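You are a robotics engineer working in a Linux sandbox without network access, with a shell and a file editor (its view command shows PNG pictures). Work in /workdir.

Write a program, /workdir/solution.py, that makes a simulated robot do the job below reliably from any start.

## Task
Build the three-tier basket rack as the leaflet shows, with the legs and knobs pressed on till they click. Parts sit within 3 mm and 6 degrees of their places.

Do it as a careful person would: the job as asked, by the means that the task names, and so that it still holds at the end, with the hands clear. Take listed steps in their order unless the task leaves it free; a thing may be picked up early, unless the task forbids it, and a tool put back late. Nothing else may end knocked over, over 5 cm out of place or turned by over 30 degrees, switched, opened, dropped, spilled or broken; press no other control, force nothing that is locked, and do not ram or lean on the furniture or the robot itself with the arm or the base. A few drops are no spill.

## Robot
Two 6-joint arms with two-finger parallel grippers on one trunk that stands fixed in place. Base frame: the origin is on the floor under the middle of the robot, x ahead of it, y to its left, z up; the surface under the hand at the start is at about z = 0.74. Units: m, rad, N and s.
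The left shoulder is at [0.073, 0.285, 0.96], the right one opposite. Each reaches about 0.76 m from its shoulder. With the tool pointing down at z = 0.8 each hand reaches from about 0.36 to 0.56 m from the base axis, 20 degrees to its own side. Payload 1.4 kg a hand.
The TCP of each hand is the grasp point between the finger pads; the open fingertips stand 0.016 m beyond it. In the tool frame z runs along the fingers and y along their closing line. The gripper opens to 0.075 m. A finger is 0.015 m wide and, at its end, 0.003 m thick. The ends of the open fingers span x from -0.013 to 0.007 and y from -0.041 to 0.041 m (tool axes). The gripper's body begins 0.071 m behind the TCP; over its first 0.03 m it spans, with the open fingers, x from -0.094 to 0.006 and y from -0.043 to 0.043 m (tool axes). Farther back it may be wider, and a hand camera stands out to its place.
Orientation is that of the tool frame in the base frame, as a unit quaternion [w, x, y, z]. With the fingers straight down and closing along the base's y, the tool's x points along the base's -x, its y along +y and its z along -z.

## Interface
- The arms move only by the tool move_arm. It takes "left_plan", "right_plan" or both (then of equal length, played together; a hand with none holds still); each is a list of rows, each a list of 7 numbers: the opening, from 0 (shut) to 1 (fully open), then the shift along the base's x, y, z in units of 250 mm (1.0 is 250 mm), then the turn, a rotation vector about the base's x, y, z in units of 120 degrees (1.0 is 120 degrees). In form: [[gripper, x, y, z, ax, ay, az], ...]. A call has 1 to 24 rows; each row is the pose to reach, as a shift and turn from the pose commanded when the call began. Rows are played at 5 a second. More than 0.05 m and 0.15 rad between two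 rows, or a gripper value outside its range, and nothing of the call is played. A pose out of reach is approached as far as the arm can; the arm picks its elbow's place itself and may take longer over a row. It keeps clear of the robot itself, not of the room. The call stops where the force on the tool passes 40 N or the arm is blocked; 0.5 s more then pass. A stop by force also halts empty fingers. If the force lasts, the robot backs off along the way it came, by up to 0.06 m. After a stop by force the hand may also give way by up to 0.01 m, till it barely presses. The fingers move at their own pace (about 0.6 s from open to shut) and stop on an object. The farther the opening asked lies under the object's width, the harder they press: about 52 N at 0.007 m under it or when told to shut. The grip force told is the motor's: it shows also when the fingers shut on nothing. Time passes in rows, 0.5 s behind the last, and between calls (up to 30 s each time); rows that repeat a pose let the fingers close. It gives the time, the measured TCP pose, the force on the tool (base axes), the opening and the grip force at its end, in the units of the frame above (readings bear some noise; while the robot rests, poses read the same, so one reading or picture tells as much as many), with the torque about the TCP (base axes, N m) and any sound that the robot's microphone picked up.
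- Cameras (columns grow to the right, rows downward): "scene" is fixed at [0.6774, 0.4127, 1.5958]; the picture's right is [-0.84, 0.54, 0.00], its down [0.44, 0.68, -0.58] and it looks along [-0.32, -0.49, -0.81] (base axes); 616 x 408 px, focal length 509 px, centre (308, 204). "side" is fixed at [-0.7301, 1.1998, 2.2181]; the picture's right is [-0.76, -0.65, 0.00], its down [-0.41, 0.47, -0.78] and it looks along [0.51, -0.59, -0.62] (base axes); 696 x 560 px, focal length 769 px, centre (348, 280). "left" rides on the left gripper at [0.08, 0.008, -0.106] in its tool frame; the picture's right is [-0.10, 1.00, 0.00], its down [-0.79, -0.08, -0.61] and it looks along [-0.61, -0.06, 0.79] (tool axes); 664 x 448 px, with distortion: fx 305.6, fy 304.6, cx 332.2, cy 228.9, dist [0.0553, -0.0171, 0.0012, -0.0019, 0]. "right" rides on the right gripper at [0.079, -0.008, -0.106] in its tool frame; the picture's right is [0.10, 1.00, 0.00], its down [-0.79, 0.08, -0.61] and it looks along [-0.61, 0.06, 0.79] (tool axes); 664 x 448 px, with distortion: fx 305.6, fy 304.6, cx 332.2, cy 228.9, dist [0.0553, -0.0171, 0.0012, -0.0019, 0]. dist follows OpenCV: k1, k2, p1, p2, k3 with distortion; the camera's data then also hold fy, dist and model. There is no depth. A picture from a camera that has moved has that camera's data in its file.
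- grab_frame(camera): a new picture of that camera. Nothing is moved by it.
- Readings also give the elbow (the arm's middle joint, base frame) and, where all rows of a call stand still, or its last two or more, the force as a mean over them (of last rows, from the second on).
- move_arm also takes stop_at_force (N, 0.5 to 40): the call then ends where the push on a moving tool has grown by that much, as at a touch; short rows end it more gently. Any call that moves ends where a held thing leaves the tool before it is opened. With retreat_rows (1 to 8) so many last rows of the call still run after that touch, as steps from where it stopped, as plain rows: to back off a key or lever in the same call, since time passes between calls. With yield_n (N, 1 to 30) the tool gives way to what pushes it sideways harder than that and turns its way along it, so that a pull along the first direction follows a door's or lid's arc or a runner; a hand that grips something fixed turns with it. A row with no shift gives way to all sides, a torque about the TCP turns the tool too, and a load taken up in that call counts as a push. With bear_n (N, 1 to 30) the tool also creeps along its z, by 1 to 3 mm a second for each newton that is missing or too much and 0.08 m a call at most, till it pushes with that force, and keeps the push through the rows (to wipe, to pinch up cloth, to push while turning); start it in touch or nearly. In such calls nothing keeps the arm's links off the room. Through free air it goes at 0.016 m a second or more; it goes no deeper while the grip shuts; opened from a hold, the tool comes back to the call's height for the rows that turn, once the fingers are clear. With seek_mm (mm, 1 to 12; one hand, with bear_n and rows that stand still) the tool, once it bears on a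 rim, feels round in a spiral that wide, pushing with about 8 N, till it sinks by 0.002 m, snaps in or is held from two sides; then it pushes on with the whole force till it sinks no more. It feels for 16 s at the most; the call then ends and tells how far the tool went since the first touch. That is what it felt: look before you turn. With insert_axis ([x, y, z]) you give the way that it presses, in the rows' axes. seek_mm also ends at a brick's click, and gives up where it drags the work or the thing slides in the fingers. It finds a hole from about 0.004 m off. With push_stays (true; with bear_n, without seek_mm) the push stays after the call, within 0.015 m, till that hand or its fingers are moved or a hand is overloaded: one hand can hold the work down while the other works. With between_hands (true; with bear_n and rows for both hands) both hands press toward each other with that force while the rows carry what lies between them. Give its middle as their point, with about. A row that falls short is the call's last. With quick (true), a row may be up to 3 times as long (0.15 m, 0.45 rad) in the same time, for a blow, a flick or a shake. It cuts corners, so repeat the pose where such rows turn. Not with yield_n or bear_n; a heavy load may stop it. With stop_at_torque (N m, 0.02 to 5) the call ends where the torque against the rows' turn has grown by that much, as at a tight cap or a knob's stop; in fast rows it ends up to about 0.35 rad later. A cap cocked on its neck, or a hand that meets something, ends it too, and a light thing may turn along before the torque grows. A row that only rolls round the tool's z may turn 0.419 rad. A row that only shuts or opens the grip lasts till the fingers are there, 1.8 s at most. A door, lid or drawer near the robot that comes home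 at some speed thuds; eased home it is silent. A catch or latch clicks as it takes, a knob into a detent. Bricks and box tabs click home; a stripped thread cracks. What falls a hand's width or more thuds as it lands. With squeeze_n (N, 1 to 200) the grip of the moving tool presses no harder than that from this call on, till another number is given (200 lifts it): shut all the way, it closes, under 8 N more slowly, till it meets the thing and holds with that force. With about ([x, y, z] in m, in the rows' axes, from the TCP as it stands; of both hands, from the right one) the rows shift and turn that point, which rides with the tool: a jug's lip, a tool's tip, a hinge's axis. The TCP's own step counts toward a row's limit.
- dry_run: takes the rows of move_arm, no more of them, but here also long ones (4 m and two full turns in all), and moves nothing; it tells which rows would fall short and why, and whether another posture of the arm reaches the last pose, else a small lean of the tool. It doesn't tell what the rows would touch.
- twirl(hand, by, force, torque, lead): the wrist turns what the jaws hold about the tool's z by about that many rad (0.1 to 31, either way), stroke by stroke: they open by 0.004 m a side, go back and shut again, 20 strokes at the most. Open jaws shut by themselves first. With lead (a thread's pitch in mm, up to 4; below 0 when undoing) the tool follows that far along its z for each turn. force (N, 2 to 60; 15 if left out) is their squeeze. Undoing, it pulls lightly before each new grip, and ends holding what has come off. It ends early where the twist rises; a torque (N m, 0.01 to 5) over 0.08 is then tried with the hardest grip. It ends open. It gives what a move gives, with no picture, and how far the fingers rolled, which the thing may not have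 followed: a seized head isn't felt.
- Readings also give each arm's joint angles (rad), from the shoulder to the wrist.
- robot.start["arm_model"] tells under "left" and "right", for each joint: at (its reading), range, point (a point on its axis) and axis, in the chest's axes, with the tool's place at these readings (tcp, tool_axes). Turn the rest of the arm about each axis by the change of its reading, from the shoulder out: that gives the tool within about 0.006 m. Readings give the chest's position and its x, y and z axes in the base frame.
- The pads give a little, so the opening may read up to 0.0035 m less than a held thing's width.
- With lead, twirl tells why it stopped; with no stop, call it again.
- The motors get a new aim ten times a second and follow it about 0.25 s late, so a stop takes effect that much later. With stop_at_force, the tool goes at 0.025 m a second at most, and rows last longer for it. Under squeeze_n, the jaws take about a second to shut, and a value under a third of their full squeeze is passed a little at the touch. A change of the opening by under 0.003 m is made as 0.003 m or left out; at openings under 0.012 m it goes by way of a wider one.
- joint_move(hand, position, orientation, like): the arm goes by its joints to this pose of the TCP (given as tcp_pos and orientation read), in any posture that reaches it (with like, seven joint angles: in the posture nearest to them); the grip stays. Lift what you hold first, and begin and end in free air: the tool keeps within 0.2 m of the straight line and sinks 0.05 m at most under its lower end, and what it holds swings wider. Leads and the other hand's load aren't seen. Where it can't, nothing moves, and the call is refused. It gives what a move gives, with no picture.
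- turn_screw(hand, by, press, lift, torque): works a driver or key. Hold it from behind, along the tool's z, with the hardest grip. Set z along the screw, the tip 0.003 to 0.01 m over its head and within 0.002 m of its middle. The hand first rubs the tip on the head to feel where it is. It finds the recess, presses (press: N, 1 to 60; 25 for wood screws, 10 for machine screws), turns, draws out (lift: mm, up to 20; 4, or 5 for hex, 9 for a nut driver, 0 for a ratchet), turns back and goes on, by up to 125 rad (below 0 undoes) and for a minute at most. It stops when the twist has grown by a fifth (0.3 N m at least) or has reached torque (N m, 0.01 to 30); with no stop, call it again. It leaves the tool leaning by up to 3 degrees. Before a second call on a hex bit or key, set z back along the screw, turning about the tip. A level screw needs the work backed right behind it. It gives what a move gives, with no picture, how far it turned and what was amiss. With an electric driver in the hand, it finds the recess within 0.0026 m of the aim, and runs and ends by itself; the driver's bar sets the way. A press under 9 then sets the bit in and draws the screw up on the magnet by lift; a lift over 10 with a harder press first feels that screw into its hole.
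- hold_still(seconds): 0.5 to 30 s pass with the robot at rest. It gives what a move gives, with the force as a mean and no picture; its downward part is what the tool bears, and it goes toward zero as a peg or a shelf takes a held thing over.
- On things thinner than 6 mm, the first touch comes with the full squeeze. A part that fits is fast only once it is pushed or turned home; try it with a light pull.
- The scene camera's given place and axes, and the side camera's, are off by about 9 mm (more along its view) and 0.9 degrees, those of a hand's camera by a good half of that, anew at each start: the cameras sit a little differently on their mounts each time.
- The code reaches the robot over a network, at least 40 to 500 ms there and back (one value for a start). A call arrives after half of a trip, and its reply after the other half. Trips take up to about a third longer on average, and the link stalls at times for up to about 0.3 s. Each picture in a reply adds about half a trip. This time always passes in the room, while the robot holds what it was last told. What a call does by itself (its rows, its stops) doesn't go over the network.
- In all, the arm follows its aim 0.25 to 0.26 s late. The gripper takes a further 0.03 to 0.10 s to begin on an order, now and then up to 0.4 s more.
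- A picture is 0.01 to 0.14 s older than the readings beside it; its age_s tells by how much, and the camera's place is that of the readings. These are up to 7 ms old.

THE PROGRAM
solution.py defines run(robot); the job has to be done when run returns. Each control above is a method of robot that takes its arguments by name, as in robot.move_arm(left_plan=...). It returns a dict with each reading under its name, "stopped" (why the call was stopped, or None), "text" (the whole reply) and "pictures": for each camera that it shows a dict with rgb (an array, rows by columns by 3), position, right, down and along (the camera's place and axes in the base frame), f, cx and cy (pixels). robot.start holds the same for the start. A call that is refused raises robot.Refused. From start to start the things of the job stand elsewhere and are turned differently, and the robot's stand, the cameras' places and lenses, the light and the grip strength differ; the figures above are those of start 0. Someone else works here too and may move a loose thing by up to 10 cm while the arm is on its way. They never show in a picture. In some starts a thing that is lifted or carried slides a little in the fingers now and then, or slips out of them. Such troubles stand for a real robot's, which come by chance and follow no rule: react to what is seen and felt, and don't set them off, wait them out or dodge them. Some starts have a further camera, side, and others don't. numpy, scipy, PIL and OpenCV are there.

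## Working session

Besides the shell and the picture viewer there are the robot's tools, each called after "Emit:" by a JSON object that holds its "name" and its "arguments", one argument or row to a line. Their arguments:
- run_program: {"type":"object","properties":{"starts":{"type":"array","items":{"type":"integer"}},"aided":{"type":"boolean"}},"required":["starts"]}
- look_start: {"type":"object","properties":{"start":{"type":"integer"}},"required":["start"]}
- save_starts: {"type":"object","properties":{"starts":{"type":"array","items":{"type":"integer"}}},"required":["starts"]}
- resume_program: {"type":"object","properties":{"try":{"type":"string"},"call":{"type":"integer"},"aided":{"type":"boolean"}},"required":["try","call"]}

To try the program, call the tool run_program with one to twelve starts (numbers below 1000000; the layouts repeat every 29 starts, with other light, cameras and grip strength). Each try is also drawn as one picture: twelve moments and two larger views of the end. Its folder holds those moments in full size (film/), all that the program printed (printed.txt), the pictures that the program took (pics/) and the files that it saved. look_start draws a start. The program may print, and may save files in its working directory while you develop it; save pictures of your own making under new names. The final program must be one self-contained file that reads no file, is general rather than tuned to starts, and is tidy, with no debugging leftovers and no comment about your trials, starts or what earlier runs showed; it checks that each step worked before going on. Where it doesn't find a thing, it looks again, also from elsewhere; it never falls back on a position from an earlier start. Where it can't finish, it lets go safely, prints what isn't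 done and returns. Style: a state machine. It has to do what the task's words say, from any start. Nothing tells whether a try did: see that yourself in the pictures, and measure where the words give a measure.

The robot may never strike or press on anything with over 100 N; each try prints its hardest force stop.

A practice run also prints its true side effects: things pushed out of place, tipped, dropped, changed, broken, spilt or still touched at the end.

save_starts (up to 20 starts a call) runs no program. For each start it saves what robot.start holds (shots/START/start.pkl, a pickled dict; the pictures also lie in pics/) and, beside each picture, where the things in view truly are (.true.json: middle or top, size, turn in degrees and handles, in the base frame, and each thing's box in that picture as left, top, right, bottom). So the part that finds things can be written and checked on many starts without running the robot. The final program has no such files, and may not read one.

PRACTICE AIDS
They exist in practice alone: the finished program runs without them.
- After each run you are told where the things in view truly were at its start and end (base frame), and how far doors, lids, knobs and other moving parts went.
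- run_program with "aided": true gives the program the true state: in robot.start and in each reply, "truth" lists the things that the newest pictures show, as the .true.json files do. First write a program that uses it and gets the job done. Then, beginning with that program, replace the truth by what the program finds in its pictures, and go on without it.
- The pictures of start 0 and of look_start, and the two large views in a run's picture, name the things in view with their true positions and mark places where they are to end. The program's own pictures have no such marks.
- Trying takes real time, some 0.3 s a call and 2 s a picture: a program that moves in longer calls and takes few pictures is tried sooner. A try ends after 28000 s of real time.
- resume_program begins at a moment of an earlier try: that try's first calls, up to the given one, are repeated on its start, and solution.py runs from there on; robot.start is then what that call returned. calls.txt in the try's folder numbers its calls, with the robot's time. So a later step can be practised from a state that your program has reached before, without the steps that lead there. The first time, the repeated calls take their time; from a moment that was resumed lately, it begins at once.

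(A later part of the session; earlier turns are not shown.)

```bash
cd /workdir && cat src/d_vision.py src/f_kinds.py
```

```text
# ---------------------------------------------------------------- vision

class Node:
    """A pose, given in its parent's axes or, without a parent, in the base frame."""

    def __init__(self, place, parent=None):
        self.place, self.parent = place, parent

    def world(self):
        return self.place if self.parent is None else self.parent.world() @ self.place

    def chain(self):
        return [self] + (self.parent.chain() if self.parent else [])

    def attach(self, parent):
        world = self.world()
        self.place, self.parent = world if parent is None else inv(parent.world()) @ world, parent


class Body(Node):
    """A shape of one colour at a pose."""

    def __init__(self, shape, colour, place, parent=None):
        super().__init__(place, parent)
        self.shape, self.colour = shape, colour


def sample(image, pixels):
    pixels = pixels.astype(np.float32)
    return cv2.remap(image, pixels[..., 0], pixels[..., 1], cv2.INTER_LINEAR, borderMode=cv2.BORDER_REPLICATE)


def disc(radius):
    return cv2.getStructuringElement(cv2.MORPH_ELLIPSE, (2 * radius + 1, 2 * radius + 1))


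def camera_pose(picture):
    axes = np.array([picture["right"], picture["down"], picture["along"]]).T
    return pose(picture["position"], Rotation.from_matrix(axes).as_matrix())


class View(Node):
    """One picture with its camera's pose and lens."""

    def __init__(self, picture, place, parent=None):
        super().__init__(place, parent)
        self.rgb = np.asarray(picture["rgb"], np.float32)
        self.height, self.width = self.rgb.shape[:2]
        self.focus = np.array([picture["f"], picture.get("fy", picture["f"])])
        self.centre = np.array([picture["cx"], picture["cy"]]) - 0.5
        self.lens = np.array(picture.get("dist", np.zeros(5)))
        self.open = np.ones((self.height, self.width), np.float32)
        self.table = np.array([150.0, 147.0, 128.0], np.float32)
        self.maps = {}

    def project(self, points):
        """Pixels of points given in the camera's axes."""
        z = np.maximum(points[..., 2], 1e-3)
        x, y = np.clip(points[..., 0] / z, -1.6, 1.6), np.clip(points[..., 1] / z, -1.6, 1.6)
        k1, k2, p1, p2, _ = self.lens
        r2 = x * x + y * y
        k = 1 + k1 * r2 + k2 * r2 * r2
        return np.stack([x * k + 2 * p1 * x * y + p2 * (r2 + 2 * x * x),
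                         y * k + p1 * (r2 + 2 * y * y) + 2 * p2 * x * y], -1) * self.focus + self.centre

    def ray(self, pixel):
        """The direction, in the base frame, in which a pixel looks."""
        d = np.append((pixel - self.centre) / self.focus, 1.0)
        for _ in range(4):
            d[:2] += (pixel - self.project(d)) / self.focus
        return self.world()[:3, :3] @ d

    def shown(self, points):
        """Pixels of points given in the camera's axes, and which of them lie in the free part of the picture."""
        pixels = self.project(points)
        ok = (points[..., 2] > 0.015) & (pixels > 3).all(-1) & (pixels < [self.width - 4, self.height - 4]).all(-1)
        at = pixels[ok].round().astype(int)
        ok[ok] = self.open[at[:, 1], at[:, 0]] > 0
        return pixels, ok

    def silhouette(self, shape, place, scale=1.0, origin=(0, 0), size=None):
        """The mask that a shape at a pose in the base frame covers, in a scaled window of the picture."""
        mask = np.zeros(size or (self.height, self.width), np.uint8)
        points = apply(inv(self.world()) @ place, shape.corners)
        pixels = ((self.project(points) - origin + 0.5) * scale - 0.5) * 16
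        start = 0
        for piece in shape.pieces:
            part = slice(start, start + len(piece))
            start += len(piece)
            if points[part, 2].max() > 0.015:
                cv2.fillConvexPoly(mask, cv2.convexHull(pixels[part].astype(np.int32)), 1, cv2.LINE_8, 4)
        return mask

    def cover(self, bodies, margin):
        """Leave out what these bodies hide."""
        for body in bodies:
            self.open[cv2.dilate(self.silhouette(body.shape, body.world()), disc(margin)) > 0] = 0

    def cover_balls(self, centres, radii):
        for centre, radius in zip(apply(inv(self.world()), centres), radii):
            sin = min(radius / np.linalg.norm(centre), 0.99)
            rim = ring(0, 0, math.sqrt(1 - sin * sin), sin) @ turn_onto(EZ, centre).T
            if rim[:, 2].max() > 0.5:
                cv2.fillConvexPoly(self.open, cv2.convexHull(self.project(rim).astype(np.int32)), 0)

    def point_at(self, pixel, z):
        """Where a pixel's ray meets the level z, or None."""
        eye, ray = self.world()[:3, 3], self.ray(np.asarray(pixel, float))
        return eye + ray * (z - eye[2]) / ray[2] if ray[2] * (z - eye[2]) > 1e-3 else None

    def table_colour(self):
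        """The most common colour where the bench should be, or None if too little of it shows."""
        x, y = np.meshgrid(np.arange(0.26, 0.62, 0.005), np.arange(-0.5, 0.4, 0.005))
        grid = np.stack([x.ravel(), y.ravel(), np.full(x.size, TABLE)], 1)
        pixels, ok = self.shown(apply(inv(self.world()), grid))
        if ok.sum() < 800:
            return None
        colours = np.log(sample(cv2.GaussianBlur(self.rgb, (0, 0), 1), pixels[ok][None])[0] + 3)
        hues = colours - colours.mean(1, keepdims=True)
        hue = np.array([0.05, 0.04, -0.09])
        for limit in (0.15, 0.08, 0.04, 0.03):
            near = np.linalg.norm(hues - hue, axis=1) < limit
            if near.sum() < 300:
                return None
            hue = np.median(hues[near], 0)
        return np.exp(np.median(colours[near], 0)) - 3

    def channels(self):
        """Light, blueness and redness, all 0 for the bench's colour, and the first two for the bench nearby."""
        if "channels" not in self.maps:
            r, g, b = cv2.split(np.log(cv2.GaussianBlur(self.rgb, (0, 0), 0.8) / self.table + 0.06) - 0.058)
            light, blue, red = (r + g + b) / 3, b - (r + g) / 2, r - g
            small = [cv2.resize(c, None, fx=0.25, fy=0.25, interpolation=cv2.INTER_AREA)
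                     for c in (light, blue, red, self.open)]
            local = [np.zeros_like(small[0])] * 2
            for limit in (0.045, 0.03, 0.022):
                bench = ((np.abs(small[1] - local[1]) < limit) & (np.abs(small[2]) < 0.04) & (small[3] > 0.9)
                         & (np.abs(small[0] - local[0]) < 8 * limit)).astype(np.float32)
                weight = cv2.GaussianBlur(bench, (0, 0), 6) + 0.02
                local = [cv2.GaussianBlur(c * bench, (0, 0), 6) / weight for c in small[:2]]
            self.maps["channels"] = [light, blue, red] + [cv2.resize(c, (self.width, self.height)) for c in local]
        return self.maps["channels"]

    def likeness(self, colour):
        """For each pixel, from -1 to 1, how much it looks like that colour; 0 where it is covered."""
        if colour not in self.maps:
            light, blue, red, local_light, local_blue = self.channels()
            tests = COLOURS[colour](light, blue, red, light - local_light, blue - local_blue)
            like = np.clip(np.minimum.reduce(tests), -1, 1)
            if colour in HOLED:
                _, labels, stats, _ = cv2.connectedComponentsWithStats((like < 0.3).astype(np.uint8), connectivity=4)
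                like[(stats[:, 4] < 150)[labels]] = 1
            self.maps[colour] = like
        return self.maps[colour] * self.open

    def edge_field(self):
        """For each pixel, the way that an edge nearby runs: its strength times cosine and sine of twice its angle."""
        gx, gy = (cv2.Sobel(cv2.GaussianBlur(self.rgb, (0, 0), 0.7), cv2.CV_32F, *order) / 8 for order in ((1, 0), (0, 1)))
        field = np.dstack([(gx * gx - gy * gy).sum(2), 2 * (gx * gy).sum(2)])
        return cv2.GaussianBlur(field * (self.open / (np.linalg.norm(field, axis=2) + 50))[..., None], (0, 0), 1.2)

    def scan(self, body, node, nudges, spread):
        """Move the node that a body rides on by the likely nudge that lays most of its edges on the picture's."""
        relative = inv(self.world()) @ body.world()
        points, tangents = body.shape.in_sight(inv(relative)[:3, 3])
        along = unit(self.project(apply(relative, points + 1e-4 * tangents)) - self.project(apply(relative, points)))
        ways = np.stack([along[:, 1] ** 2 - along[:, 0] ** 2, -2 * along[:, 0] * along[:, 1]], 1)
        places = poses(node.place[:3, 3] + nudges[:, :3], Rotation.from_rotvec(nudges[:, 3:]).as_matrix() @ node.place[:3, :3])
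        cameras = inv(self.world()) @ node.world() @ inv(node.place) @ places @ inv(node.world()) @ body.world()
        field, scores = self.edge_field(), []
        for chunk in np.array_split(cameras, len(cameras) // 1000 + 1):
            pixels = self.project(points @ np.swapaxes(chunk[:, :3, :3], 1, 2) + chunk[:, None, :3, 3])
            scores.append((sample(field, pixels) * ways).sum(2).mean(1))
        node.place = places[(np.concatenate(scores) - 0.02 * np.log1p(((nudges / spread) ** 2).sum(1))).argmax()]

    def may_hide(self, body, behind):
        a, b = (apply(x.world(), x.shape.middle) - self.world()[:3, 3] for x in (body, behind))
        halves = [math.asin(min(x.shape.radius / math.sqrt(v @ v), 1)) for x, v in ((body, a), (behind, b))]
        return a @ b > math.cos(sum(halves)) * math.sqrt((a @ a) * (b @ b))

    def outline(self, body, others):
        """The body's visible edge points: in its own axes, as pixels, their outward normals, and which are outline."""
        relative = inv(self.world()) @ body.world()
        eye = inv(relative)[:3, 3]
        points, tangents = body.shape.in_sight(eye)
        ok = self.shown(apply(relative, points))[1]
        points, tangents = points[ok], tangents[ok]
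        rays = points - eye
        aside = unit(cross(rays, tangents)) * (1.5 / self.focus[0] * np.linalg.norm(rays, axis=1))[:, None]
        free, free_back = np.isinf(body.shape.hit(eye, rays + aside)), np.isinf(body.shape.hit(eye, rays - aside))
        aside[free_back] *= -1
        ok = np.ones(len(points), bool)
        for other in others:
            if other is not body and self.may_hide(other, body):
                into = inv(other.world()) @ body.world()
                for k in (-1.5, 1.5):
                    ok &= other.shape.hit(apply(into, eye), (rays + k * aside) @ into[:3, :3].T) > 1
        points, tangents, aside = points[ok], tangents[ok], aside[ok]
        pixels = self.project(apply(relative, points))
        normals = unit(self.project(apply(relative, points + 1e-4 * tangents)) - pixels)[:, ::-1] * [-1, 1]
        normals *= np.sign((normals * (self.project(apply(relative, points + aside)) - pixels)).sum(1))[:, None]
        return points, pixels, normals, (free ^ free_back)[ok]

    def colour_edges(self, colour, pixels, normals, reach):
        """Along each normal: how far out the colour ends, and a weight."""
        steps = np.arange(-reach - 4.0, reach + 4.1)
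        line = pixels[:, None] + normals[:, None] * steps[:, None]
        inside = (line > 0).all(-1) & (line < [self.width - 1, self.height - 1]).all(-1)
        total = np.cumsum(sample(self.likeness(colour), line) * inside, 1)
        score = np.minimum(total[:, 4:-4] - total[:, :-8], total[:, 4:-4] - total[:, 8:]) / 4
        steps = steps[4:-4] + 0.5
        best = (score - 0.3 * np.abs(steps) / reach).argmax(1)
        return steps[best], 1.0 * (score[np.arange(len(best)), best] > 0.3)

    def sharp_edges(self, pixels, normals, reach):
        """Along each normal: how far out the strongest nearby edge lies, and a weight."""
        steps = np.arange(-reach - 1, reach + 1.1, 0.5)
        line = pixels[:, None] + normals[:, None] * steps[:, None]
        along = (normals[:, ::-1] * [-1, 1])[:, None]
        colours = sum(sample(self.rgb, line + k * along) for k in (-1, 0, 1)) / 3
        slope, steps = np.linalg.norm(colours[:, 2:] - colours[:, :-2], axis=2), steps[1:-1]
        peak = (slope[:, 1:-1] >= slope[:, 2:]) & (slope[:, 1:-1] > slope[:, :-2])
        best = (slope[:, 1:-1] * peak * np.exp(-0.5 * (steps[1:-1] / reach) ** 2)).argmax(1)
        rows = np.arange(len(best))
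        before, top, after = (slope[rows, best + k] for k in range(3))
        shift = np.clip(0.25 * (before - after) / np.minimum(before - 2 * top + after, -1e-6), -0.5, 0.5)
        return steps[best + 1] + shift, np.clip(top / 30, 0, 1) * (peak[rows, best] & (top > 8))


class Match:
    """A body's edges in one view, and where the picture has them."""

    def __init__(self, view, body, others, coarse):
        self.view, self.body, self.coarse = view, body, coarse
        self.points, _, self.normals, self.outer = view.outline(body, others)
        if coarse:
            self.points, self.normals, self.outer = (a[self.outer] for a in (self.points, self.normals, self.outer))
        self.found = self.weights = None

    def in_camera(self):
        return apply(inv(self.view.world()) @ self.body.world(), self.points)

    def search(self, reach):
        pixels = self.view.project(self.in_camera())
        if self.coarse:
            offsets, weights = self.view.colour_edges(self.body.colour, pixels, self.normals, reach)
        else:
            offsets, weights = self.view.sharp_edges(pixels, self.normals, reach)
        self.found, self.weights = pixels + self.normals * offsets[:, None], weights * np.where(self.outer, 1, 0.5)

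    def errors(self):
        return ((self.found - self.view.project(self.in_camera())) * self.normals).sum(1)

    def slopes(self, free):
        """How each edge point moves along its normal with a nudge of each free node."""
        seen, world = self.in_camera(), apply(self.body.world(), self.points)
        pull = np.c_[self.normals, -(self.normals * seen[:, :2]).sum(1) / seen[:, 2]]
        pull = (pull * (self.view.focus[0] / seen[:, 2:])) @ self.view.world()[:3, :3].T
        slopes = np.zeros((len(seen), len(free), 6))
        for k, node in enumerate(free):
            sign = (node in self.body.chain()) - (node in self.view.chain())
            if sign:
                axes = node.parent.world()[:3, :3] if node.parent else np.eye(3)
                slopes[:, k] = sign * np.c_[pull @ axes, cross(world - node.world()[:3, 3], pull) @ axes]
        return slopes.reshape(len(seen), -1)


class Fit:
    """Moves the free nodes ({node: six standard deviations}) till the bodies' edges lie on the pictures' edges."""

    def __init__(self, views, free, bodies, others=(), reach=8):
        self.free, self.priors = list(free), [node.place for node in free]
        self.stiffness = 1 / np.concatenate([np.asarray(free[node], float) for node in free]) ** 2
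        self.information = np.diag(self.stiffness)
        stages = [(r, r) for r in (30, 20, 12, 7, 4) if r <= reach] + [(2.5, 2), (1.5, 1.5)]
        for stage in stages:
            self.matches = [Match(view, body, list(bodies) + list(others), stage[0] > 3)
                            for view in views for body in bodies]
            self.matches = [m for m in self.matches if len(m.points)]
            for r in stage:
                for match in self.matches:
                    match.search(r)
                for share in (0.8, 0.6, 0.5) if r > 3 else (0.5, 0.4, 0.3):
                    self.step(r * share, 1 / max(r / 2, 1) ** 2)

    def step(self, scale, trust):
        self.information = np.diag(self.stiffness)
        push = -self.stiffness * np.concatenate([gap(n.place, p) for n, p in zip(self.free, self.priors)])
        for match in self.matches:
            errors, slopes = match.errors(), match.slopes(self.free)
            weights = trust * match.weights / (1 + (errors / scale) ** 2) ** 2
            self.information += slopes.T @ (slopes * weights[:, None])
            push += slopes.T @ (weights * errors)
        for node, d in zip(self.free, np.linalg.solve(self.information, push).reshape(-1, 6)):
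            node.place = nudge(node.place, d)

    def undo(self):
        for node, prior in zip(self.free, self.priors):
            node.place = prior

    def support(self, body, inner=False):
        """How many of the body's outline (or inner edge) points show, and the share of them that lies on an edge."""
        hits = [((np.abs(m.errors()) < 0.9) & (m.weights > 0))[m.outer != inner]
                for m in self.matches if m.body is body]
        hits = np.concatenate(hits + [[]])
        return len(hits), float(hits.mean()) if len(hits) else 0.0

    def spread(self, node):
        """The covariance of a free node's pose."""
        k = 6 * self.free.index(node)
        return np.linalg.inv(self.information)[k:k + 6, k:k + 6]


# ---------------------------------------------------------------- what can be done with each kind of part

class Grasp:
    """A pinch: the tool's pose in the part's axes, the width between the pads, and how much it is disliked."""

    def __init__(self, tool, width, cost):
        self.tool, self.width, self.cost = tool, width, cost
        self.opening = min(width + 16 * MM, OPEN)


class Kind:
    """A kind of part. It looks the same after `fold` turns about its z; `downs` are the sides that it can rest on;
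    `pinches` are (point, closing direction, width, cost) in mm, the point being where the pads' middles go."""

    def __init__(self, name, shape, fold, downs, pinches=(), depths=(3,)):
        self.name, self.shape, self.fold = name, shape, fold
        self.spins = poses(np.zeros(3), turns(np.arange(fold) * 2 * math.pi / fold, 2))
        self.rests = []
        for down in downs:
            axes = turn_onto(unit(np.array(down, float) + [1e-9, 0, 0]), -EZ)
            corners = shape.corners @ axes.T
            self.rests.append(pose(-(axes @ shape.middle) * [1, 1, 0] - corners[:, 2].min() * EZ, axes))
        self.skin = self.thinned(shape.edges(np.array([1.0, 0.5, 0.2]))[0], shape.radius / 9)
        self.grasps = [grasp for pinch in pinches for grasp in self.around(*pinch, depths)]
        self.tools = np.array([grasp.tool for grasp in self.grasps]).reshape(-1, 4, 4)
        self.costs = np.array([grasp.cost for grasp in self.grasps])

    @staticmethod
    def thinned(points, spacing):
        return points[np.unique((points / spacing).round(), axis=0, return_index=True)[1]]

    def around(self, point, closing, width, cost, depths):
        """The grasps of one pinch from all the directions in which the open hand is clear of the part."""
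        grasps = []
        for flip in (1,) if self.fold > 2 else (1, -1):
            y = flip * np.array(closing, float)
            for angle in np.arange(0, 360, 10) * DEG:
                z = rot(y * angle) @ -EZ if abs(y[2]) < 0.5 else rot(y * angle) @ EX
                axes = np.stack([cross(y, z), y, z], 1)
                for depth in depths:
                    tool = pose((point - axes @ [-2.0, 0, depth]) * MM, axes)
                    grasp = Grasp(tool, width * MM, cost + 0.03 * max(depth, 0))
                    tools = np.array([tool, tool @ pose(-0.012 * EZ), tool, tool])
                    openings = [grasp.opening, grasp.opening, grasp.width + 8 * MM, grasp.width + 3 * MM]
                    balls = gripper_balls(tools, np.array(openings))
                    room = self.shape.distance(balls.reshape(-1, 3)).reshape(4, -1) - HAND[:, 3]
                    if room[:3].min() > 2.5 * MM and room[3].min() > 0.5 * MM and room[0, HAND[:, 2] < -0.025].min() > 6 * MM:
                        grasps.append(grasp)
        return grasps

    def level(self, place, like):
        """The pose, shifted and turned in the plane from like, that is nearest to place."""
        turn = rot(EZ * gap(place, like)[5])
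        shift = (apply(place, self.shape.middle) - apply(like, self.shape.middle)) * [1, 1, 0]
        middle = apply(like, self.shape.middle)
        return pose(middle + shift - turn @ middle, turn) @ like

    def nearest_spin(self, place, like):
        """The pose that looks the same as place and is turned least from like."""
        if self.fold > 2:
            return pose(place[:3, 3], turn_onto(like[:3, 2], place[:3, 2]) @ like[:3, :3])
        options = place @ self.spins
        return options[(options[:, :3, :3] * like[:3, :3]).sum((1, 2)).argmax()]


BASKET = Kind("basket", basket_shape(), 2, [-EZ, EZ],
              [((93, y, 30), EX, 3, 0.2 + abs(y) / 60) for y in (-30, 0, 30)]
              + [((x, 63, 30), EY, 3, abs(x) / 100) for x in (-58, -32, 32, 58)])
DIVIDER = Kind("divider", divider_shape(), 2, [EY],
               [((0, 0, 34), EY, 3, 0), ((0, 0, 12), EY, 3, 0.5), ((0, 0, 23), EZ, 46, 1)]
               + [((42, 0, 17), EZ, 34, 1), ((42, 0, 20), EY, 3, 1)], (3, 10.5))
LEG = Kind("leg", leg_shape(), 36, [EX, -EZ], [((0, 0, z), EY, 20, 0.1 * (z < 15)) for z in (11, 19, 30, 41, 50)], (2, 7, 10.5))
KNOB = Kind("knob", knob_shape(), 36, [-EZ, EX, EZ], [((0, 0, z), EY, 21.6, 0) for z in (6, 10, 13)], (2, 6.5))
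CUP = Kind("cup", cup_shape(), 1, [-EZ, EX, -EX, -EY, (0, 26, -7), (0, -8, 33)],
           [((0, -2, 25), EX, 58, 0), ((0, -16.5, 26), EY, 3, 0.1), ((0, -2, 11), EX, 58, 0.3), ((0, 0, 12), EY, 36, 0.3)])
HOLDER = Kind("holder", holder_shape(), 2, [-EZ])
POSTS = np.array([(x, y, 41.5) for x in (-90, 90) for y in (-60, 60)]) * MM
KIT = [(BASKET, "green", 1), (BASKET, "yellow", 1), (BASKET, "red", 1), (HOLDER, "wood", 1), (CUP, "blue", 2),
       (DIVIDER, "white", 3), (LEG, "white", 8), (KNOB, "black", 4)]


class Part(Body):
    """A thing of the kit that has been found."""

    def __init__(self, kind, colour, place, parent=None):
        super().__init__(kind.shape, colour, place, parent)
        self.kind = kind
        self.built = False
        self.score = self.credits = 0.0
        self.distance = 1.0
        self.contents = [Part(DIVIDER, "white", pose((0, y * MM, 8 * MM)), self) for y in (-36, 0, 36) if kind is HOLDER]

    def credit(self, score):
        self.credits += max(score - 0.7, 0)

    def trust(self):
        """How sure it is that the part is there, from all the pictures that bore it out."""
        return 9.0 if self.built else self.parent.trust() if isinstance(self.parent, Part) else self.credits

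    def middle(self):
        return apply(self.world(), self.shape.middle)
```

```bash
cd /workdir && cat src/e_arm.py src/h_world.py src/g_find.py
```

```text
# ---------------------------------------------------------------- the arms

OPEN = 0.075
# What parts the true tool from the motors' readings: six joint offsets, the sag of two wrist joints, the shift and
# lean of the arm's foot, and the shift of the TCP. These are the values expected before anything has been seen.
FAULT_MEAN = np.array([0, 6, 0, 0, 0, 0, 10, 4.5, 0, 0, 0, 0, -14, 0, 0, 0]) * 1e-3
FAULT_SPREAD = np.array([5, 7, 5, 40, 22, 30, 3, 2, 8, 4, 3, 4, 5, 1, 0.5, 1]) * 1e-3
JOINT_PLAY = np.array([2.2, 0.8, 0.8, 1.2, 1.0, 0.8]) * 1e-3
STIFFNESS = np.array([80.0, 80.0, 80.0, 10.0, 10.0, 10.0])
FRICTION = np.array([4, 14, 9, 11, 7, 6]) * 1e-3
SAG = np.array([0, 4, -3, 5.5, 0, 0]) * 1e-3


def hand_balls():
    """Balls (x, y, z, radius, side) that fill the gripper; those with a side ride on that finger."""
    balls = []
    for z, step in ((13.2, 3.5), (9, 4.5), (4, 6), (-2, 7), (-10, 8), (-20, 10), (-32, 13), (-46, 17), (-60, 22)):
        back, front, inner, outer = (np.interp(z, FINGER[:, 0], FINGER[:, k]) for k in range(1, 5))
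        radius = max((outer - inner) / 2, 1.6) + max(0.0, -z - 15) * 0.06
        for x in np.linspace(back + radius * 0.7, front - radius * 0.7, round((front - back - radius) / step) + 1):
            balls += [(x, side * (inner + radius), z, radius, side) for side in (-1, 1)]
    balls += [(x, y, -84, 23, 0) for x in (-80, -56, -32, -8) for y in (-29, 0, 29)]
    balls += [(-44, 0, z, 42, 0) for z in (-110, -140, -175)]
    balls += [(-80, 0, -112, 25, 0), (82, 0, -110, 28, 0), (50, 0, -116, 16, 0), (28, 0, -118, 16, 0), (6, 0, -120, 16, 0)]
    return np.array(balls) * [MM, MM, MM, MM, 1]


HAND = hand_balls()
LINK_RADII = np.array([52, 52, 52, 48, 48, 48, 50, 60, 54, 54]) * MM
NO_LOAD = np.zeros((0, 3))


def gripper_balls(tools, opening):
    """Centres of the gripper's balls for an array of tool poses."""
    centres = HAND[:, :3] + np.multiply.outer(np.multiply.outer(opening, HAND[:, 4]) / 2, EY)
    return centres @ np.swapaxes(tools[..., :3, :3], -1, -2) + tools[..., None, :3, 3]


class Arm:
    """One arm. Its angles are azimuth, three pitches, swing and roll: R = Rz Ry Ry Ry Rx Rz."""

    def __init__(self, side, start):
        self.side = side
        model, real = start["arm_model"][side], [0, 1, 3, 4, 5, 6]
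        chest = np.array(start["chest position"])
        point, axis = np.array(model["point"])[real] + chest, unit(np.array(model["axis"], float)[real])
        tool = pose(np.array(model["tcp"]) + chest, Rotation.from_matrix(np.array(model["tool_axes"]).T).as_matrix())
        hub = point[5] + axis[5] * ((point[4] - point[5]) @ axis[5])
        self.foot = np.append(point[0, :2], point[1, 2])
        self.lengths = np.linalg.norm(np.diff([self.foot, point[1], point[2], point[3], hub], axis=0), axis=1)
        self.offset = tool[:3, :3].T @ (tool[:3, 3] - hub)
        self.faults = FAULT_MEAN.copy()
        at = self.plain_angles(tool, self.offset)[0]
        signs = np.sign((self.jacobian(at)[3:].T * axis).sum(1))
        spans = np.array(model["range"])[real] - np.array(model["at"])[real][:, None]
        self.limits = np.sort(at[:, None] + signs[:, None] * spans, axis=1)
        self.read(start)
        self.aim = self.q.copy()
        self.opening = self.width
        self.trim, self.sag = np.eye(4), SAG
        self.node = Node(self.tool(self.q))
        self.pinch = Node(np.eye(4), self.node)
        self.mount = self.held = self.grasp = self.other = None
        out = np.sign(self.foot[1])
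        self.parking = self.solve(pose((0.29, out * 0.34, 1.07), turns(out * 0.17, 2) @ turns(2.95, 1)))[0]

    def read(self, reply):
        self.reading = quaternion_pose(reply[self.side + "_tcp_pos"], reply[self.side + "_orientation"])
        self.q = self.plain_angles(self.reading, self.offset)[0]
        self.width = reply[self.side + "_grip_width"]
        self.force = np.array(reply[self.side + "_force"])

    def plain_frames(self, q, offset):
        """Shoulder, elbow, wrist and hub points, the wrist's axes and the tool's pose, for an array of angles."""
        out = np.stack([np.cos(q[..., 0]), np.sin(q[..., 0]), np.zeros_like(q[..., 0])], -1)
        points = [self.foot + self.lengths[0] * out]
        pitches = np.cumsum(q[..., 1:4], -1)
        for k in range(3):
            pitch = pitches[..., k, None]
            points.append(points[-1] + self.lengths[k + 1] * (np.sin(pitch) * out + np.cos(pitch) * EZ))
        wrist = turns(q[..., 0], 2) @ turns(pitches[..., 2], 1)
        axes = wrist @ turns(q[..., 4], 0) @ turns(q[..., 5], 2)
        return points, wrist, poses(points[-1] + axes @ offset, axes)

    def plain_angles(self, tools, offset):
        """Angles for an array of tool poses, and how far the elbow could still stretch."""
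        hub = tools[..., :3, 3] - tools[..., :3, :3] @ offset - self.foot
        azimuth = np.arctan2(hub[..., 1], hub[..., 0])
        m = turns(-azimuth, 2) @ tools[..., :3, :3]
        pitch = np.arctan2(m[..., 0, 2], m[..., 2, 2]) % (2 * math.pi)
        near, upper, fore, link = self.lengths
        x = np.hypot(hub[..., 0], hub[..., 1]) - near - link * np.sin(pitch)
        z = hub[..., 2] - link * np.cos(pitch)
        elbow = np.arccos(np.clip((x * x + z * z - upper ** 2 - fore ** 2) / (2 * upper * fore), -1, 1))
        shoulder = np.arctan2(x, z) - np.arctan2(fore * np.sin(elbow), upper + fore * np.cos(elbow))
        return np.stack([azimuth, shoulder, elbow, pitch - shoulder - elbow, -np.arcsin(np.clip(m[..., 1, 2], -1, 1)),
                         np.arctan2(m[..., 1, 0], m[..., 1, 1])], -1), upper + fore - np.hypot(x, z)

    def commanded(self, q):
        return self.plain_frames(q, self.offset)[2]

    def bend(self, q):
        """How far the links stand from what the motors read."""
        pitch = q[..., 1:4].sum(-1)
        bend = np.zeros(q.shape) + self.faults[:6]
        bend[..., 3] += self.faults[6] * np.sin(pitch)
        bend[..., 4] += self.faults[7] * np.sin(q[..., 4]) * np.cos(pitch)
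        return bend

    def stand(self):
        lean = rot(np.append(self.faults[11:13], 0))
        return pose(self.foot + self.faults[8:11] - lean @ self.foot, lean)

    def tool(self, q):
        """Where the tool truly is at these motor angles."""
        return self.stand() @ self.plain_frames(q + self.bend(q), self.offset + self.faults[13:])[2]

    def solve(self, tools):
        """Motor angles for an array of true tool poses, and their least distance from a limit."""
        q, stretch = self.plain_angles(inv(self.stand()) @ tools, self.offset + self.faults[13:])
        q = q - self.bend(q)
        slack = np.minimum(q - self.limits[:, 0], self.limits[:, 1] - q).min(-1)
        return q, np.minimum(np.minimum(slack, stretch * 25), 1.3 - np.abs(q[..., 4]))

    def jacobian(self, q, point=None):
        points, wrist, tool = self.plain_frames(q, self.offset)
        axes = np.array([EZ, wrist[:, 1], wrist[:, 1], wrist[:, 1], wrist[:, 0], tool[:3, 2]])
        origins = np.array([self.foot] + points + points[-1:])
        return np.vstack([cross(axes, (tool[:3, 3] if point is None else point) - origins).T, axes.T])

    def balls(self, q, opening, load=NO_LOAD):
        """Centres and radii of the balls that fill the arm and its load (points in tool axes) for an array of angles."""
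        (shoulder, elbow, wrist, hub), axes, tool = self.plain_frames(q + self.bend(q), self.offset + self.faults[13:])
        links = [hub - 0.05 * axes[..., 0], wrist - 0.025 * axes[..., 0]]
        links += [wrist + (elbow - wrist) * f for f in (0, 0.2, 0.4, 0.6, 0.8, 1)]
        links += [elbow + (shoulder - elbow) * f for f in (0.25, 0.5)]
        carried = load @ np.swapaxes(tool[..., :3, :3], -1, -2) + tool[..., None, :3, 3]
        centres = np.concatenate([gripper_balls(tool, opening), np.stack(links, -2), carried], -2)
        return apply(self.stand(), centres), np.concatenate([HAND[:, 3], LINK_RADII, np.zeros(len(load))])

    def load(self):
        return apply(self.pinch.place @ self.held.place, self.held.kind.skin) if self.held else NO_LOAD

    def update(self):
        self.node.place = self.trim @ self.tool(self.q)

    def angles(self, tool):
        """Motor angles for a tool pose near the place that the camera last looked at."""
        return self.solve(inv(self.trim) @ tool)[0]

    def fingers(self):
        return [Body(FINGERS[side], "black", pose(side * self.width / 2 * EY), self.node) for side in (-1, 1)]

    def gripper(self):
        return self.fingers() + [Body(PALM, "black", np.eye(4), self.node)]


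def calibrate(arms, sightings):
    """Fit the arms' faults to sightings (arm, angles, thing, its pose in the tool's axes, covariance there) of things
    that stand still on the bench. Returns the things' poses."""
    things = list(dict.fromkeys(s[2] for s in sightings))
    size = len(FAULT_MEAN)
    x = np.concatenate([arm.faults for arm in arms] + [np.zeros(3 * len(things))])
    roots = []
    for arm, q, thing, seen, covariance in sightings:
        world = arm.tool(q) @ seen
        k = size * len(arms) + 3 * things.index(thing)
        x[k:k + 3] = world[0, 3], world[1, 3], yaw_of(world)
        turn = np.kron(np.eye(2), arm.tool(q)[:3, :3])
        play = arm.jacobian(q, world[:3, 3]) * JOINT_PLAY
        floor = np.diag([0.3 * MM] * 3 + [0.1 * DEG] * 3) ** 2
        roots.append(np.linalg.inv(np.linalg.cholesky(3 * turn @ covariance @ turn.T + play @ play.T + floor)))

    def errors(x):
        for k, arm in enumerate(arms):
            arm.faults = x[size * k:size * (k + 1)]
        flats = x[size * len(arms):].reshape(-1, 3)
        places = {thing: flat_pose(f[0], f[1], TABLE, f[2]) for thing, f in zip(things, flats)}
        misses = [gap(arm.tool(q) @ seen, places[thing]) for arm, q, thing, seen, _ in sightings]
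        for miss in misses:
            miss[5] = wrap(miss[5], math.pi)
        misses = [root @ miss for root, miss in zip(roots, misses)]
        return np.concatenate(misses + [(arm.faults - FAULT_MEAN) / FAULT_SPREAD for arm in arms]), places

    slopes = None
    for k, scale in enumerate((1e3, 30, 15, 8, 5, 4, 4)):
        e = errors(x)[0]
        if k in (0, 2):
            slopes = np.array([(errors(x + 1e-6 * d)[0] - e) / 1e-6 for d in np.eye(len(x))]).T
        weights = np.ones(len(e))
        n = 6 * len(sightings)
        weights[:n] = np.repeat(1 / (1 + (e[:n].reshape(-1, 6) ** 2).sum(1) / scale ** 2), 6)
        x = x - np.linalg.solve(slopes.T @ (slopes * weights[:, None]), slopes.T @ (weights * e))
    return errors(x)[1]


# ---------------------------------------------------------------- what is known of the bench

CELL = 0.01
CELLS = np.stack(np.meshgrid(*(np.arange(low, high + CELL / 2, CELL) for low, high in zip(BENCH_LOW, BENCH_HIGH)),
                             TABLE + CELL * np.arange(19), indexing="ij"), -1)
FAR = 0.04
WALL = 0.015


class World:
    """The parts found so far, the bench's near and right edges (a wall stands just beyond the right one), and the space
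    over the bench that no camera has yet seen to be empty."""

    def __init__(self, arms):
        self.arms = arms
        self.parts, self.ghosts = [], []
        self.unknown = np.ones(CELLS.shape[:3], bool)
        self.cleanness = np.zeros(CELLS.shape[:2])
        self.near, self.right = 0.38, -0.48
        self.field = None

    def bodies(self):
        return [body for part in self.parts for body in [part] + part.contents]

    def standing(self):
        """The bodies that no hand holds."""
        return [body for body in self.bodies() if all(body is not arm.held for arm in self.arms)]

    def remove(self, part):
        for group in [self.parts] + [other.contents for other in self.parts]:
            if part in group:
                group.remove(part)

    def carve(self, view):
        """Whatever lies between the camera and the bench or a known part is empty."""
        bench, known = (view.likeness("bench") > 0).astype(np.uint8), np.zeros(view.open.shape, np.uint8)
        for body in self.standing():
            if body.middle()[2] < TABLE + 0.06:
                known |= cv2.dilate(view.silhouette(body.shape, body.world()), disc(3))
        plain = cv2.morphologyEx(bench | (view.likeness("yellow") > 0), cv2.MORPH_OPEN, disc(2))
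        plain = cv2.morphologyEx(plain | known, cv2.MORPH_CLOSE, disc(4))
        ok, at, _ = self.steeply_seen(view, CELLS[self.unknown])
        ok[ok] = plain[at] > 0
        self.unknown[self.unknown] = ~ok
        self.field = None
        ok, at, ranges = self.steeply_seen(view, CELLS[:, :, 0])
        to_dirt = cv2.distanceTransform(bench | known | (view.open == 0), cv2.DIST_L2, 3)[at] * ranges / view.focus[0]
        votes = np.where(to_dirt < 0.7 * CELL, -1.5, np.where(known[at], 0.2, 1)) * np.minimum(0.35 / ranges, 1) ** 2
        self.cleanness[ok] = np.clip(self.cleanness[ok] + votes, -1, 1.4)
        labels, _ = ndimage.label(ndimage.binary_opening(~self.unknown[:, :, 0] & (self.cleanness > 0), np.ones((2, 2))))
        top = labels == np.bincount(labels.ravel(), labels.ravel() > 0).argmax()
        if labels.any() and top.sum() > 1000:
            self.near, self.right = BENCH_LOW + CELL * np.array([(top.sum(1) > 20).argmax() - 1, (top.sum(0) > 12).argmax() - 1])

    @staticmethod
    def steeply_seen(view, points):
        """Which points a picture shows from above, and their pixels and ranges."""
        eye = view.world()[:3, 3]
        pixels, ok = view.shown(apply(inv(view.world()), points))
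        ranges = np.linalg.norm(points - eye, axis=-1)
        ok &= eye[2] - points[..., 2] > 0.35 * ranges
        return ok, tuple(pixels[ok].round().astype(int).T[::-1]), ranges[ok]

    def foreign(self, points):
        """How far points lie from anything unknown that stands on the bench."""
        if self.field is None:
            solid = np.logical_and.accumulate(self.unknown, 2)
            solid[..., :2] &= solid[..., 2:3]
            solid = ndimage.binary_opening(solid, np.ones((2, 2, 1)))
            solid[(CELLS[..., 0] < self.near + 0.025) | (CELLS[..., 1] < self.right + 0.025)] = False
            padded = np.pad(solid, ((10, 10), (10, 10), (0, 10)))
            self.field = (ndimage.distance_transform_edt(~padded) - ndimage.distance_transform_edt(padded)) * CELL
        index = (points - CELLS[0, 0, 0]) / CELL + [10, 10, 0]
        return ndimage.map_coordinates(self.field, index.T, order=1, mode="nearest") - 0.4 * CELL

    @staticmethod
    def under(points):
        """The index of the bench's cell under each point."""
        index = np.clip(((points[..., :2] - BENCH_LOW) / CELL).round().astype(int), 0, np.array(CELLS.shape[:2]) - 1)
        return index[..., 0], index[..., 1]

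    def bare(self, points):
        """Whether the bench has been seen under each point."""
        return ~self.unknown[:, :, 0][self.under(points)]

    def clean(self, points):
        """Whether not even a thin thing, such as a cable, lies under each point."""
        return self.cleanness[self.under(points)] > 0

    def room(self, centres, radii, skip=(), other=None):
        """For each set of balls, how far it is from touching anything or the other set, up to FAR."""
        points, sizes = centres.reshape(-1, 3), np.broadcast_to(radii, centres.shape[:-1]).ravel()
        room = np.minimum.reduce([self.foreign(points), points[:, 2] - TABLE, points[:, 1] - self.right + WALL])
        room = np.minimum(room - sizes, FAR)
        near = (points[:, 0] - sizes < TRUNK.high[0] + FAR) & (sizes < 0.053)
        room[near] = np.minimum(room[near], TRUNK.distance(points[near]) - sizes[near] - 5 * MM)
        low, high = points.min(0) - sizes.max() - FAR, points.max(0) + sizes.max() + FAR
        for body in self.standing() + self.ghosts:
            middle = body.middle()
            if body in skip or (middle + body.shape.radius < low).any() or (middle - body.shape.radius > high).any():
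                continue
            local = apply(inv(body.world()), points)
            near = np.maximum(body.shape.low - local, local - body.shape.high).max(1) - sizes < room
            room[near] = np.minimum(room[near], body.shape.distance(local[near]) - sizes[near])
        if other:
            room = np.minimum(room, ball_room(points, *other) - sizes)
        return room.reshape(centres.shape[:-1]).min(-1)


def ball_room(points, centres, radii):
    """How far each point lies outside all of these balls."""
    room = np.full(len(points), 1.0)
    near = np.flatnonzero(((points > centres.min(0) - 0.15) & (points < centres.max(0) + 0.15)).all(1))
    for chunk in np.array_split(near, len(near) // 4000 + 1):
        room[chunk] = (cdist(points[chunk], centres) - radii).min(1)
    return room


# ---------------------------------------------------------------- finding parts in a picture

BENCH_LOW, BENCH_HIGH = np.array([0.19, -0.78]), np.array([0.87, 0.62])


def loose(shift, turn, lift=0.7 * MM, lean=0.2 * DEG):
    """Standard deviations of a pose that is free mostly in the plane."""
    return np.array([shift, shift, lift, lean, lean, turn])


class Evidence:
    """How well one picture bears out a body at its pose."""

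    def __init__(self, view, body, others):
        match = Match(view, body, others, False)
        self.shown = self.edges = self.fill = self.spill = self.score = 0.0
        if match.outer.sum() < 12:
            return
        relative = inv(view.world()) @ body.world()
        self.shown = len(match.points) / max(len(body.shape.in_sight(inv(relative)[:3, 3])[0]), 1)
        match.search(1.5)
        self.edges = np.average((np.abs(match.errors()) < 1.0) & (match.weights > 0), weights=0.4 + 0.6 * match.outer)
        pixels, normals = view.project(match.in_camera())[match.outer], match.normals[match.outer]
        like = view.likeness(body.colour)
        self.fill = (sample(like, pixels[:, None] - normals[:, None] * [[2], [3.5], [5]]) > 0).any(1).mean()
        self.spill = (sample(like, pixels[:, None] + normals[:, None] * [[2.5], [4]]) > 0.3).all(1).mean()
        self.score = 0.6 * self.edges + 0.4 * self.fill - 0.5 * self.spill


def unexplained(view, colour, known):
    """The likeness to a colour, without what the known bodies account for or may hide."""
    like = view.likeness(colour)
    for body in known:
        mask = view.silhouette(body.shape, body.world())
        if body.colour == colour:
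            like[cv2.dilate(mask, disc(3)) > 0] = 0
        else:
            like[(mask > 0) & (like < 0)] *= 0.3
    return like


class Blob:
    """A patch of one colour, in a window of the picture that is scaled to suit a kind of part."""

    def __init__(self, view, kind, like, mask, floor):
        self.view, self.kind, self.floor = view, kind, floor
        self.centre = np.array([columns.mean(), rows.mean()])
        self.point = view.point_at(self.centre, floor + min(kind.shape.middle[2], 0.02))
        if self.point is None or (self.point[:2] < BENCH_LOW).any() or (self.point[:2] > BENCH_HIGH).any():
            self.point = None
            return
        seen = apply(inv(view.world()), self.point)
        reach = kind.shape.radius * view.focus[0] * np.linalg.norm(seen) / seen[2] ** 2
        self.scale, self.rim = min(1.0, 36 / reach), disc(int(min(reach, 36) / 6) + 1)
        self.area = len(rows) * self.scale ** 2
        self.low = np.array([columns.min(), rows.min()]) - 1.5 * reach
        size = ((np.array([columns.max(), rows.max()]) + 1.5 * reach - self.low) * self.scale).astype(int)
        near = np.where(cv2.dilate(mask, disc(3)) > 0, like, np.minimum(like, 0))
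        to_window = np.c_[np.eye(2) * self.scale, (0.5 - self.low) * self.scale - 0.5]
        self.like, self.unlike = (cv2.warpAffine(cv2.blur(np.maximum(sign * near, 0), (round(1 / self.scale),) * 2),
                                                 to_window, tuple(int(n) for n in size)) for sign in (1, -1))

    def drawn(self, place):
        return self.view.silhouette(self.kind.shape, place, self.scale, self.low, self.like.shape)

    def slid(self, place, start, end):
        """The pose slid along its floor as from one pixel to another."""
        start, end = (self.view.point_at(pixel, self.point[2]) for pixel in (start, end))
        return None if start is None or end is None else pose(end - start) @ place

    def guess(self, rest, yaw):
        """The pose of this rest and yaw whose silhouette overlaps the patch best, and that overlap."""
        place = flat_pose(self.point[0], self.point[1], self.floor, yaw) @ rest
        for _ in range(2):
            mask = self.drawn(place)
            m = cv2.moments(mask * (self.like + self.unlike + 0.05))
            if m["m00"] < 3 or self.area < 0.15 * m["m00"]:
                return 0.0, place
            centre = self.low + np.array([m["m10"], m["m01"]]) / m["m00"] / self.scale
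            place = self.slid(place, centre, self.centre)
            if place is None:
                return 0.0, place
        mask = self.drawn(place)
        wide = cv2.dilate(mask, self.rim)
        x, y, w, h = cv2.boundingRect(wide)
        if w < 3:
            return 0.0, place
        mask, wide = (a[y:y + h, x:x + w].astype(np.float32) for a in (mask, wide))
        inside, wrong, whole = (cv2.matchTemplate(a, b, cv2.TM_CCORR)
                                for a, b in ((self.like, mask), (self.unlike, mask), (self.like, wide)))
        overlap = inside / (whole + wrong + 0.2 * (mask.sum() - inside - wrong) + 1)
        _, best, _, at = cv2.minMaxLoc(overlap)
        place = self.slid(place, self.centre, self.centre + (np.array(at) - [x, y]) / self.scale)
        return (0.0 if place is None else best), place

    def guesses(self, rests):
        if self.point is None:
            return []
        return [self.guess(rest, yaw) for rest in rests
                for yaw in np.arange(0, 2 * math.pi / (self.kind.fold if abs(rest[2, 2]) > 0.99 else 1), 15 * DEG)]


def settle_on(view, part, others, reach, free=None):
    """Fit a part to a picture and say how well it agrees."""
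    Fit([view], {part: loose(0.01, 0.2) if free is None else free}, [part] + part.contents, others, reach)
    return Evidence(view, part, others + part.contents)


def find(view, kind, colour, known, floors=(TABLE,), rests=None, free=None, least=0.7):
    """The parts of a kind that a picture shows besides the known bodies, best first."""
    found = []
    like = unexplained(view, colour, known)
    if kind is HOLDER:
        like = np.maximum(like, cv2.morphologyEx(np.minimum(like, 1), cv2.MORPH_CLOSE, disc(14)))
    solid = cv2.morphologyEx((like > 0.3).astype(np.uint8), cv2.MORPH_CLOSE, disc(1))
    count, labels, stats, _ = cv2.connectedComponentsWithStats(solid)
    blobs = [(labels == k).astype(np.uint8) for k in range(1, count) if stats[k, 4] > 40]
    while blobs:
        blob = blobs.pop()
        options = [g for floor in floors for g in Blob(view, kind, like, blob, floor).guesses(rests or kind.rests)]
        options.sort(key=lambda option: -option[0])
        tried, best = [], None
        for score, place in options:
            if score < max(0.4, options[0][0] - 0.15) or len(tried) == 4:
                break
            if any(abs(place[2, 3] - t[2, 3]) < MM and np.linalg.norm(gap(kind.nearest_spin(place, t), t)[3:]) < 0.45
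                   for t in tried):
                continue
            tried.append(place)
            part = Part(kind, colour, place)
            seen = settle_on(view, part, known + found, 12 if kind.shape.radius > 0.04 else 7, free)
            part.score = seen.score - 0.1 * (1 - seen.shown) - 0.06 * (abs(place[2, 2] - kind.rests[0][2, 2]) > 0.1)
            if seen.shown > 0.4 and part.score > (best.score if best else least):
                part.distance = np.linalg.norm(part.middle() - view.world()[:3, 3]) / seen.shown ** 0.5
                part.place, best = kind.level(part.place, place) if free is None else part.place, part
        if best:
            found.append(best)
            taken = cv2.dilate(view.silhouette(kind.shape, best.place), disc(2)) > 0
            like[taken] = 0
            if (blob[taken] > 0).any() and blob[~taken].sum() > 0.25 * blob[taken].sum():
                blobs.append(blob * ~taken)
    return sorted(found, key=lambda part: -part.score)
```

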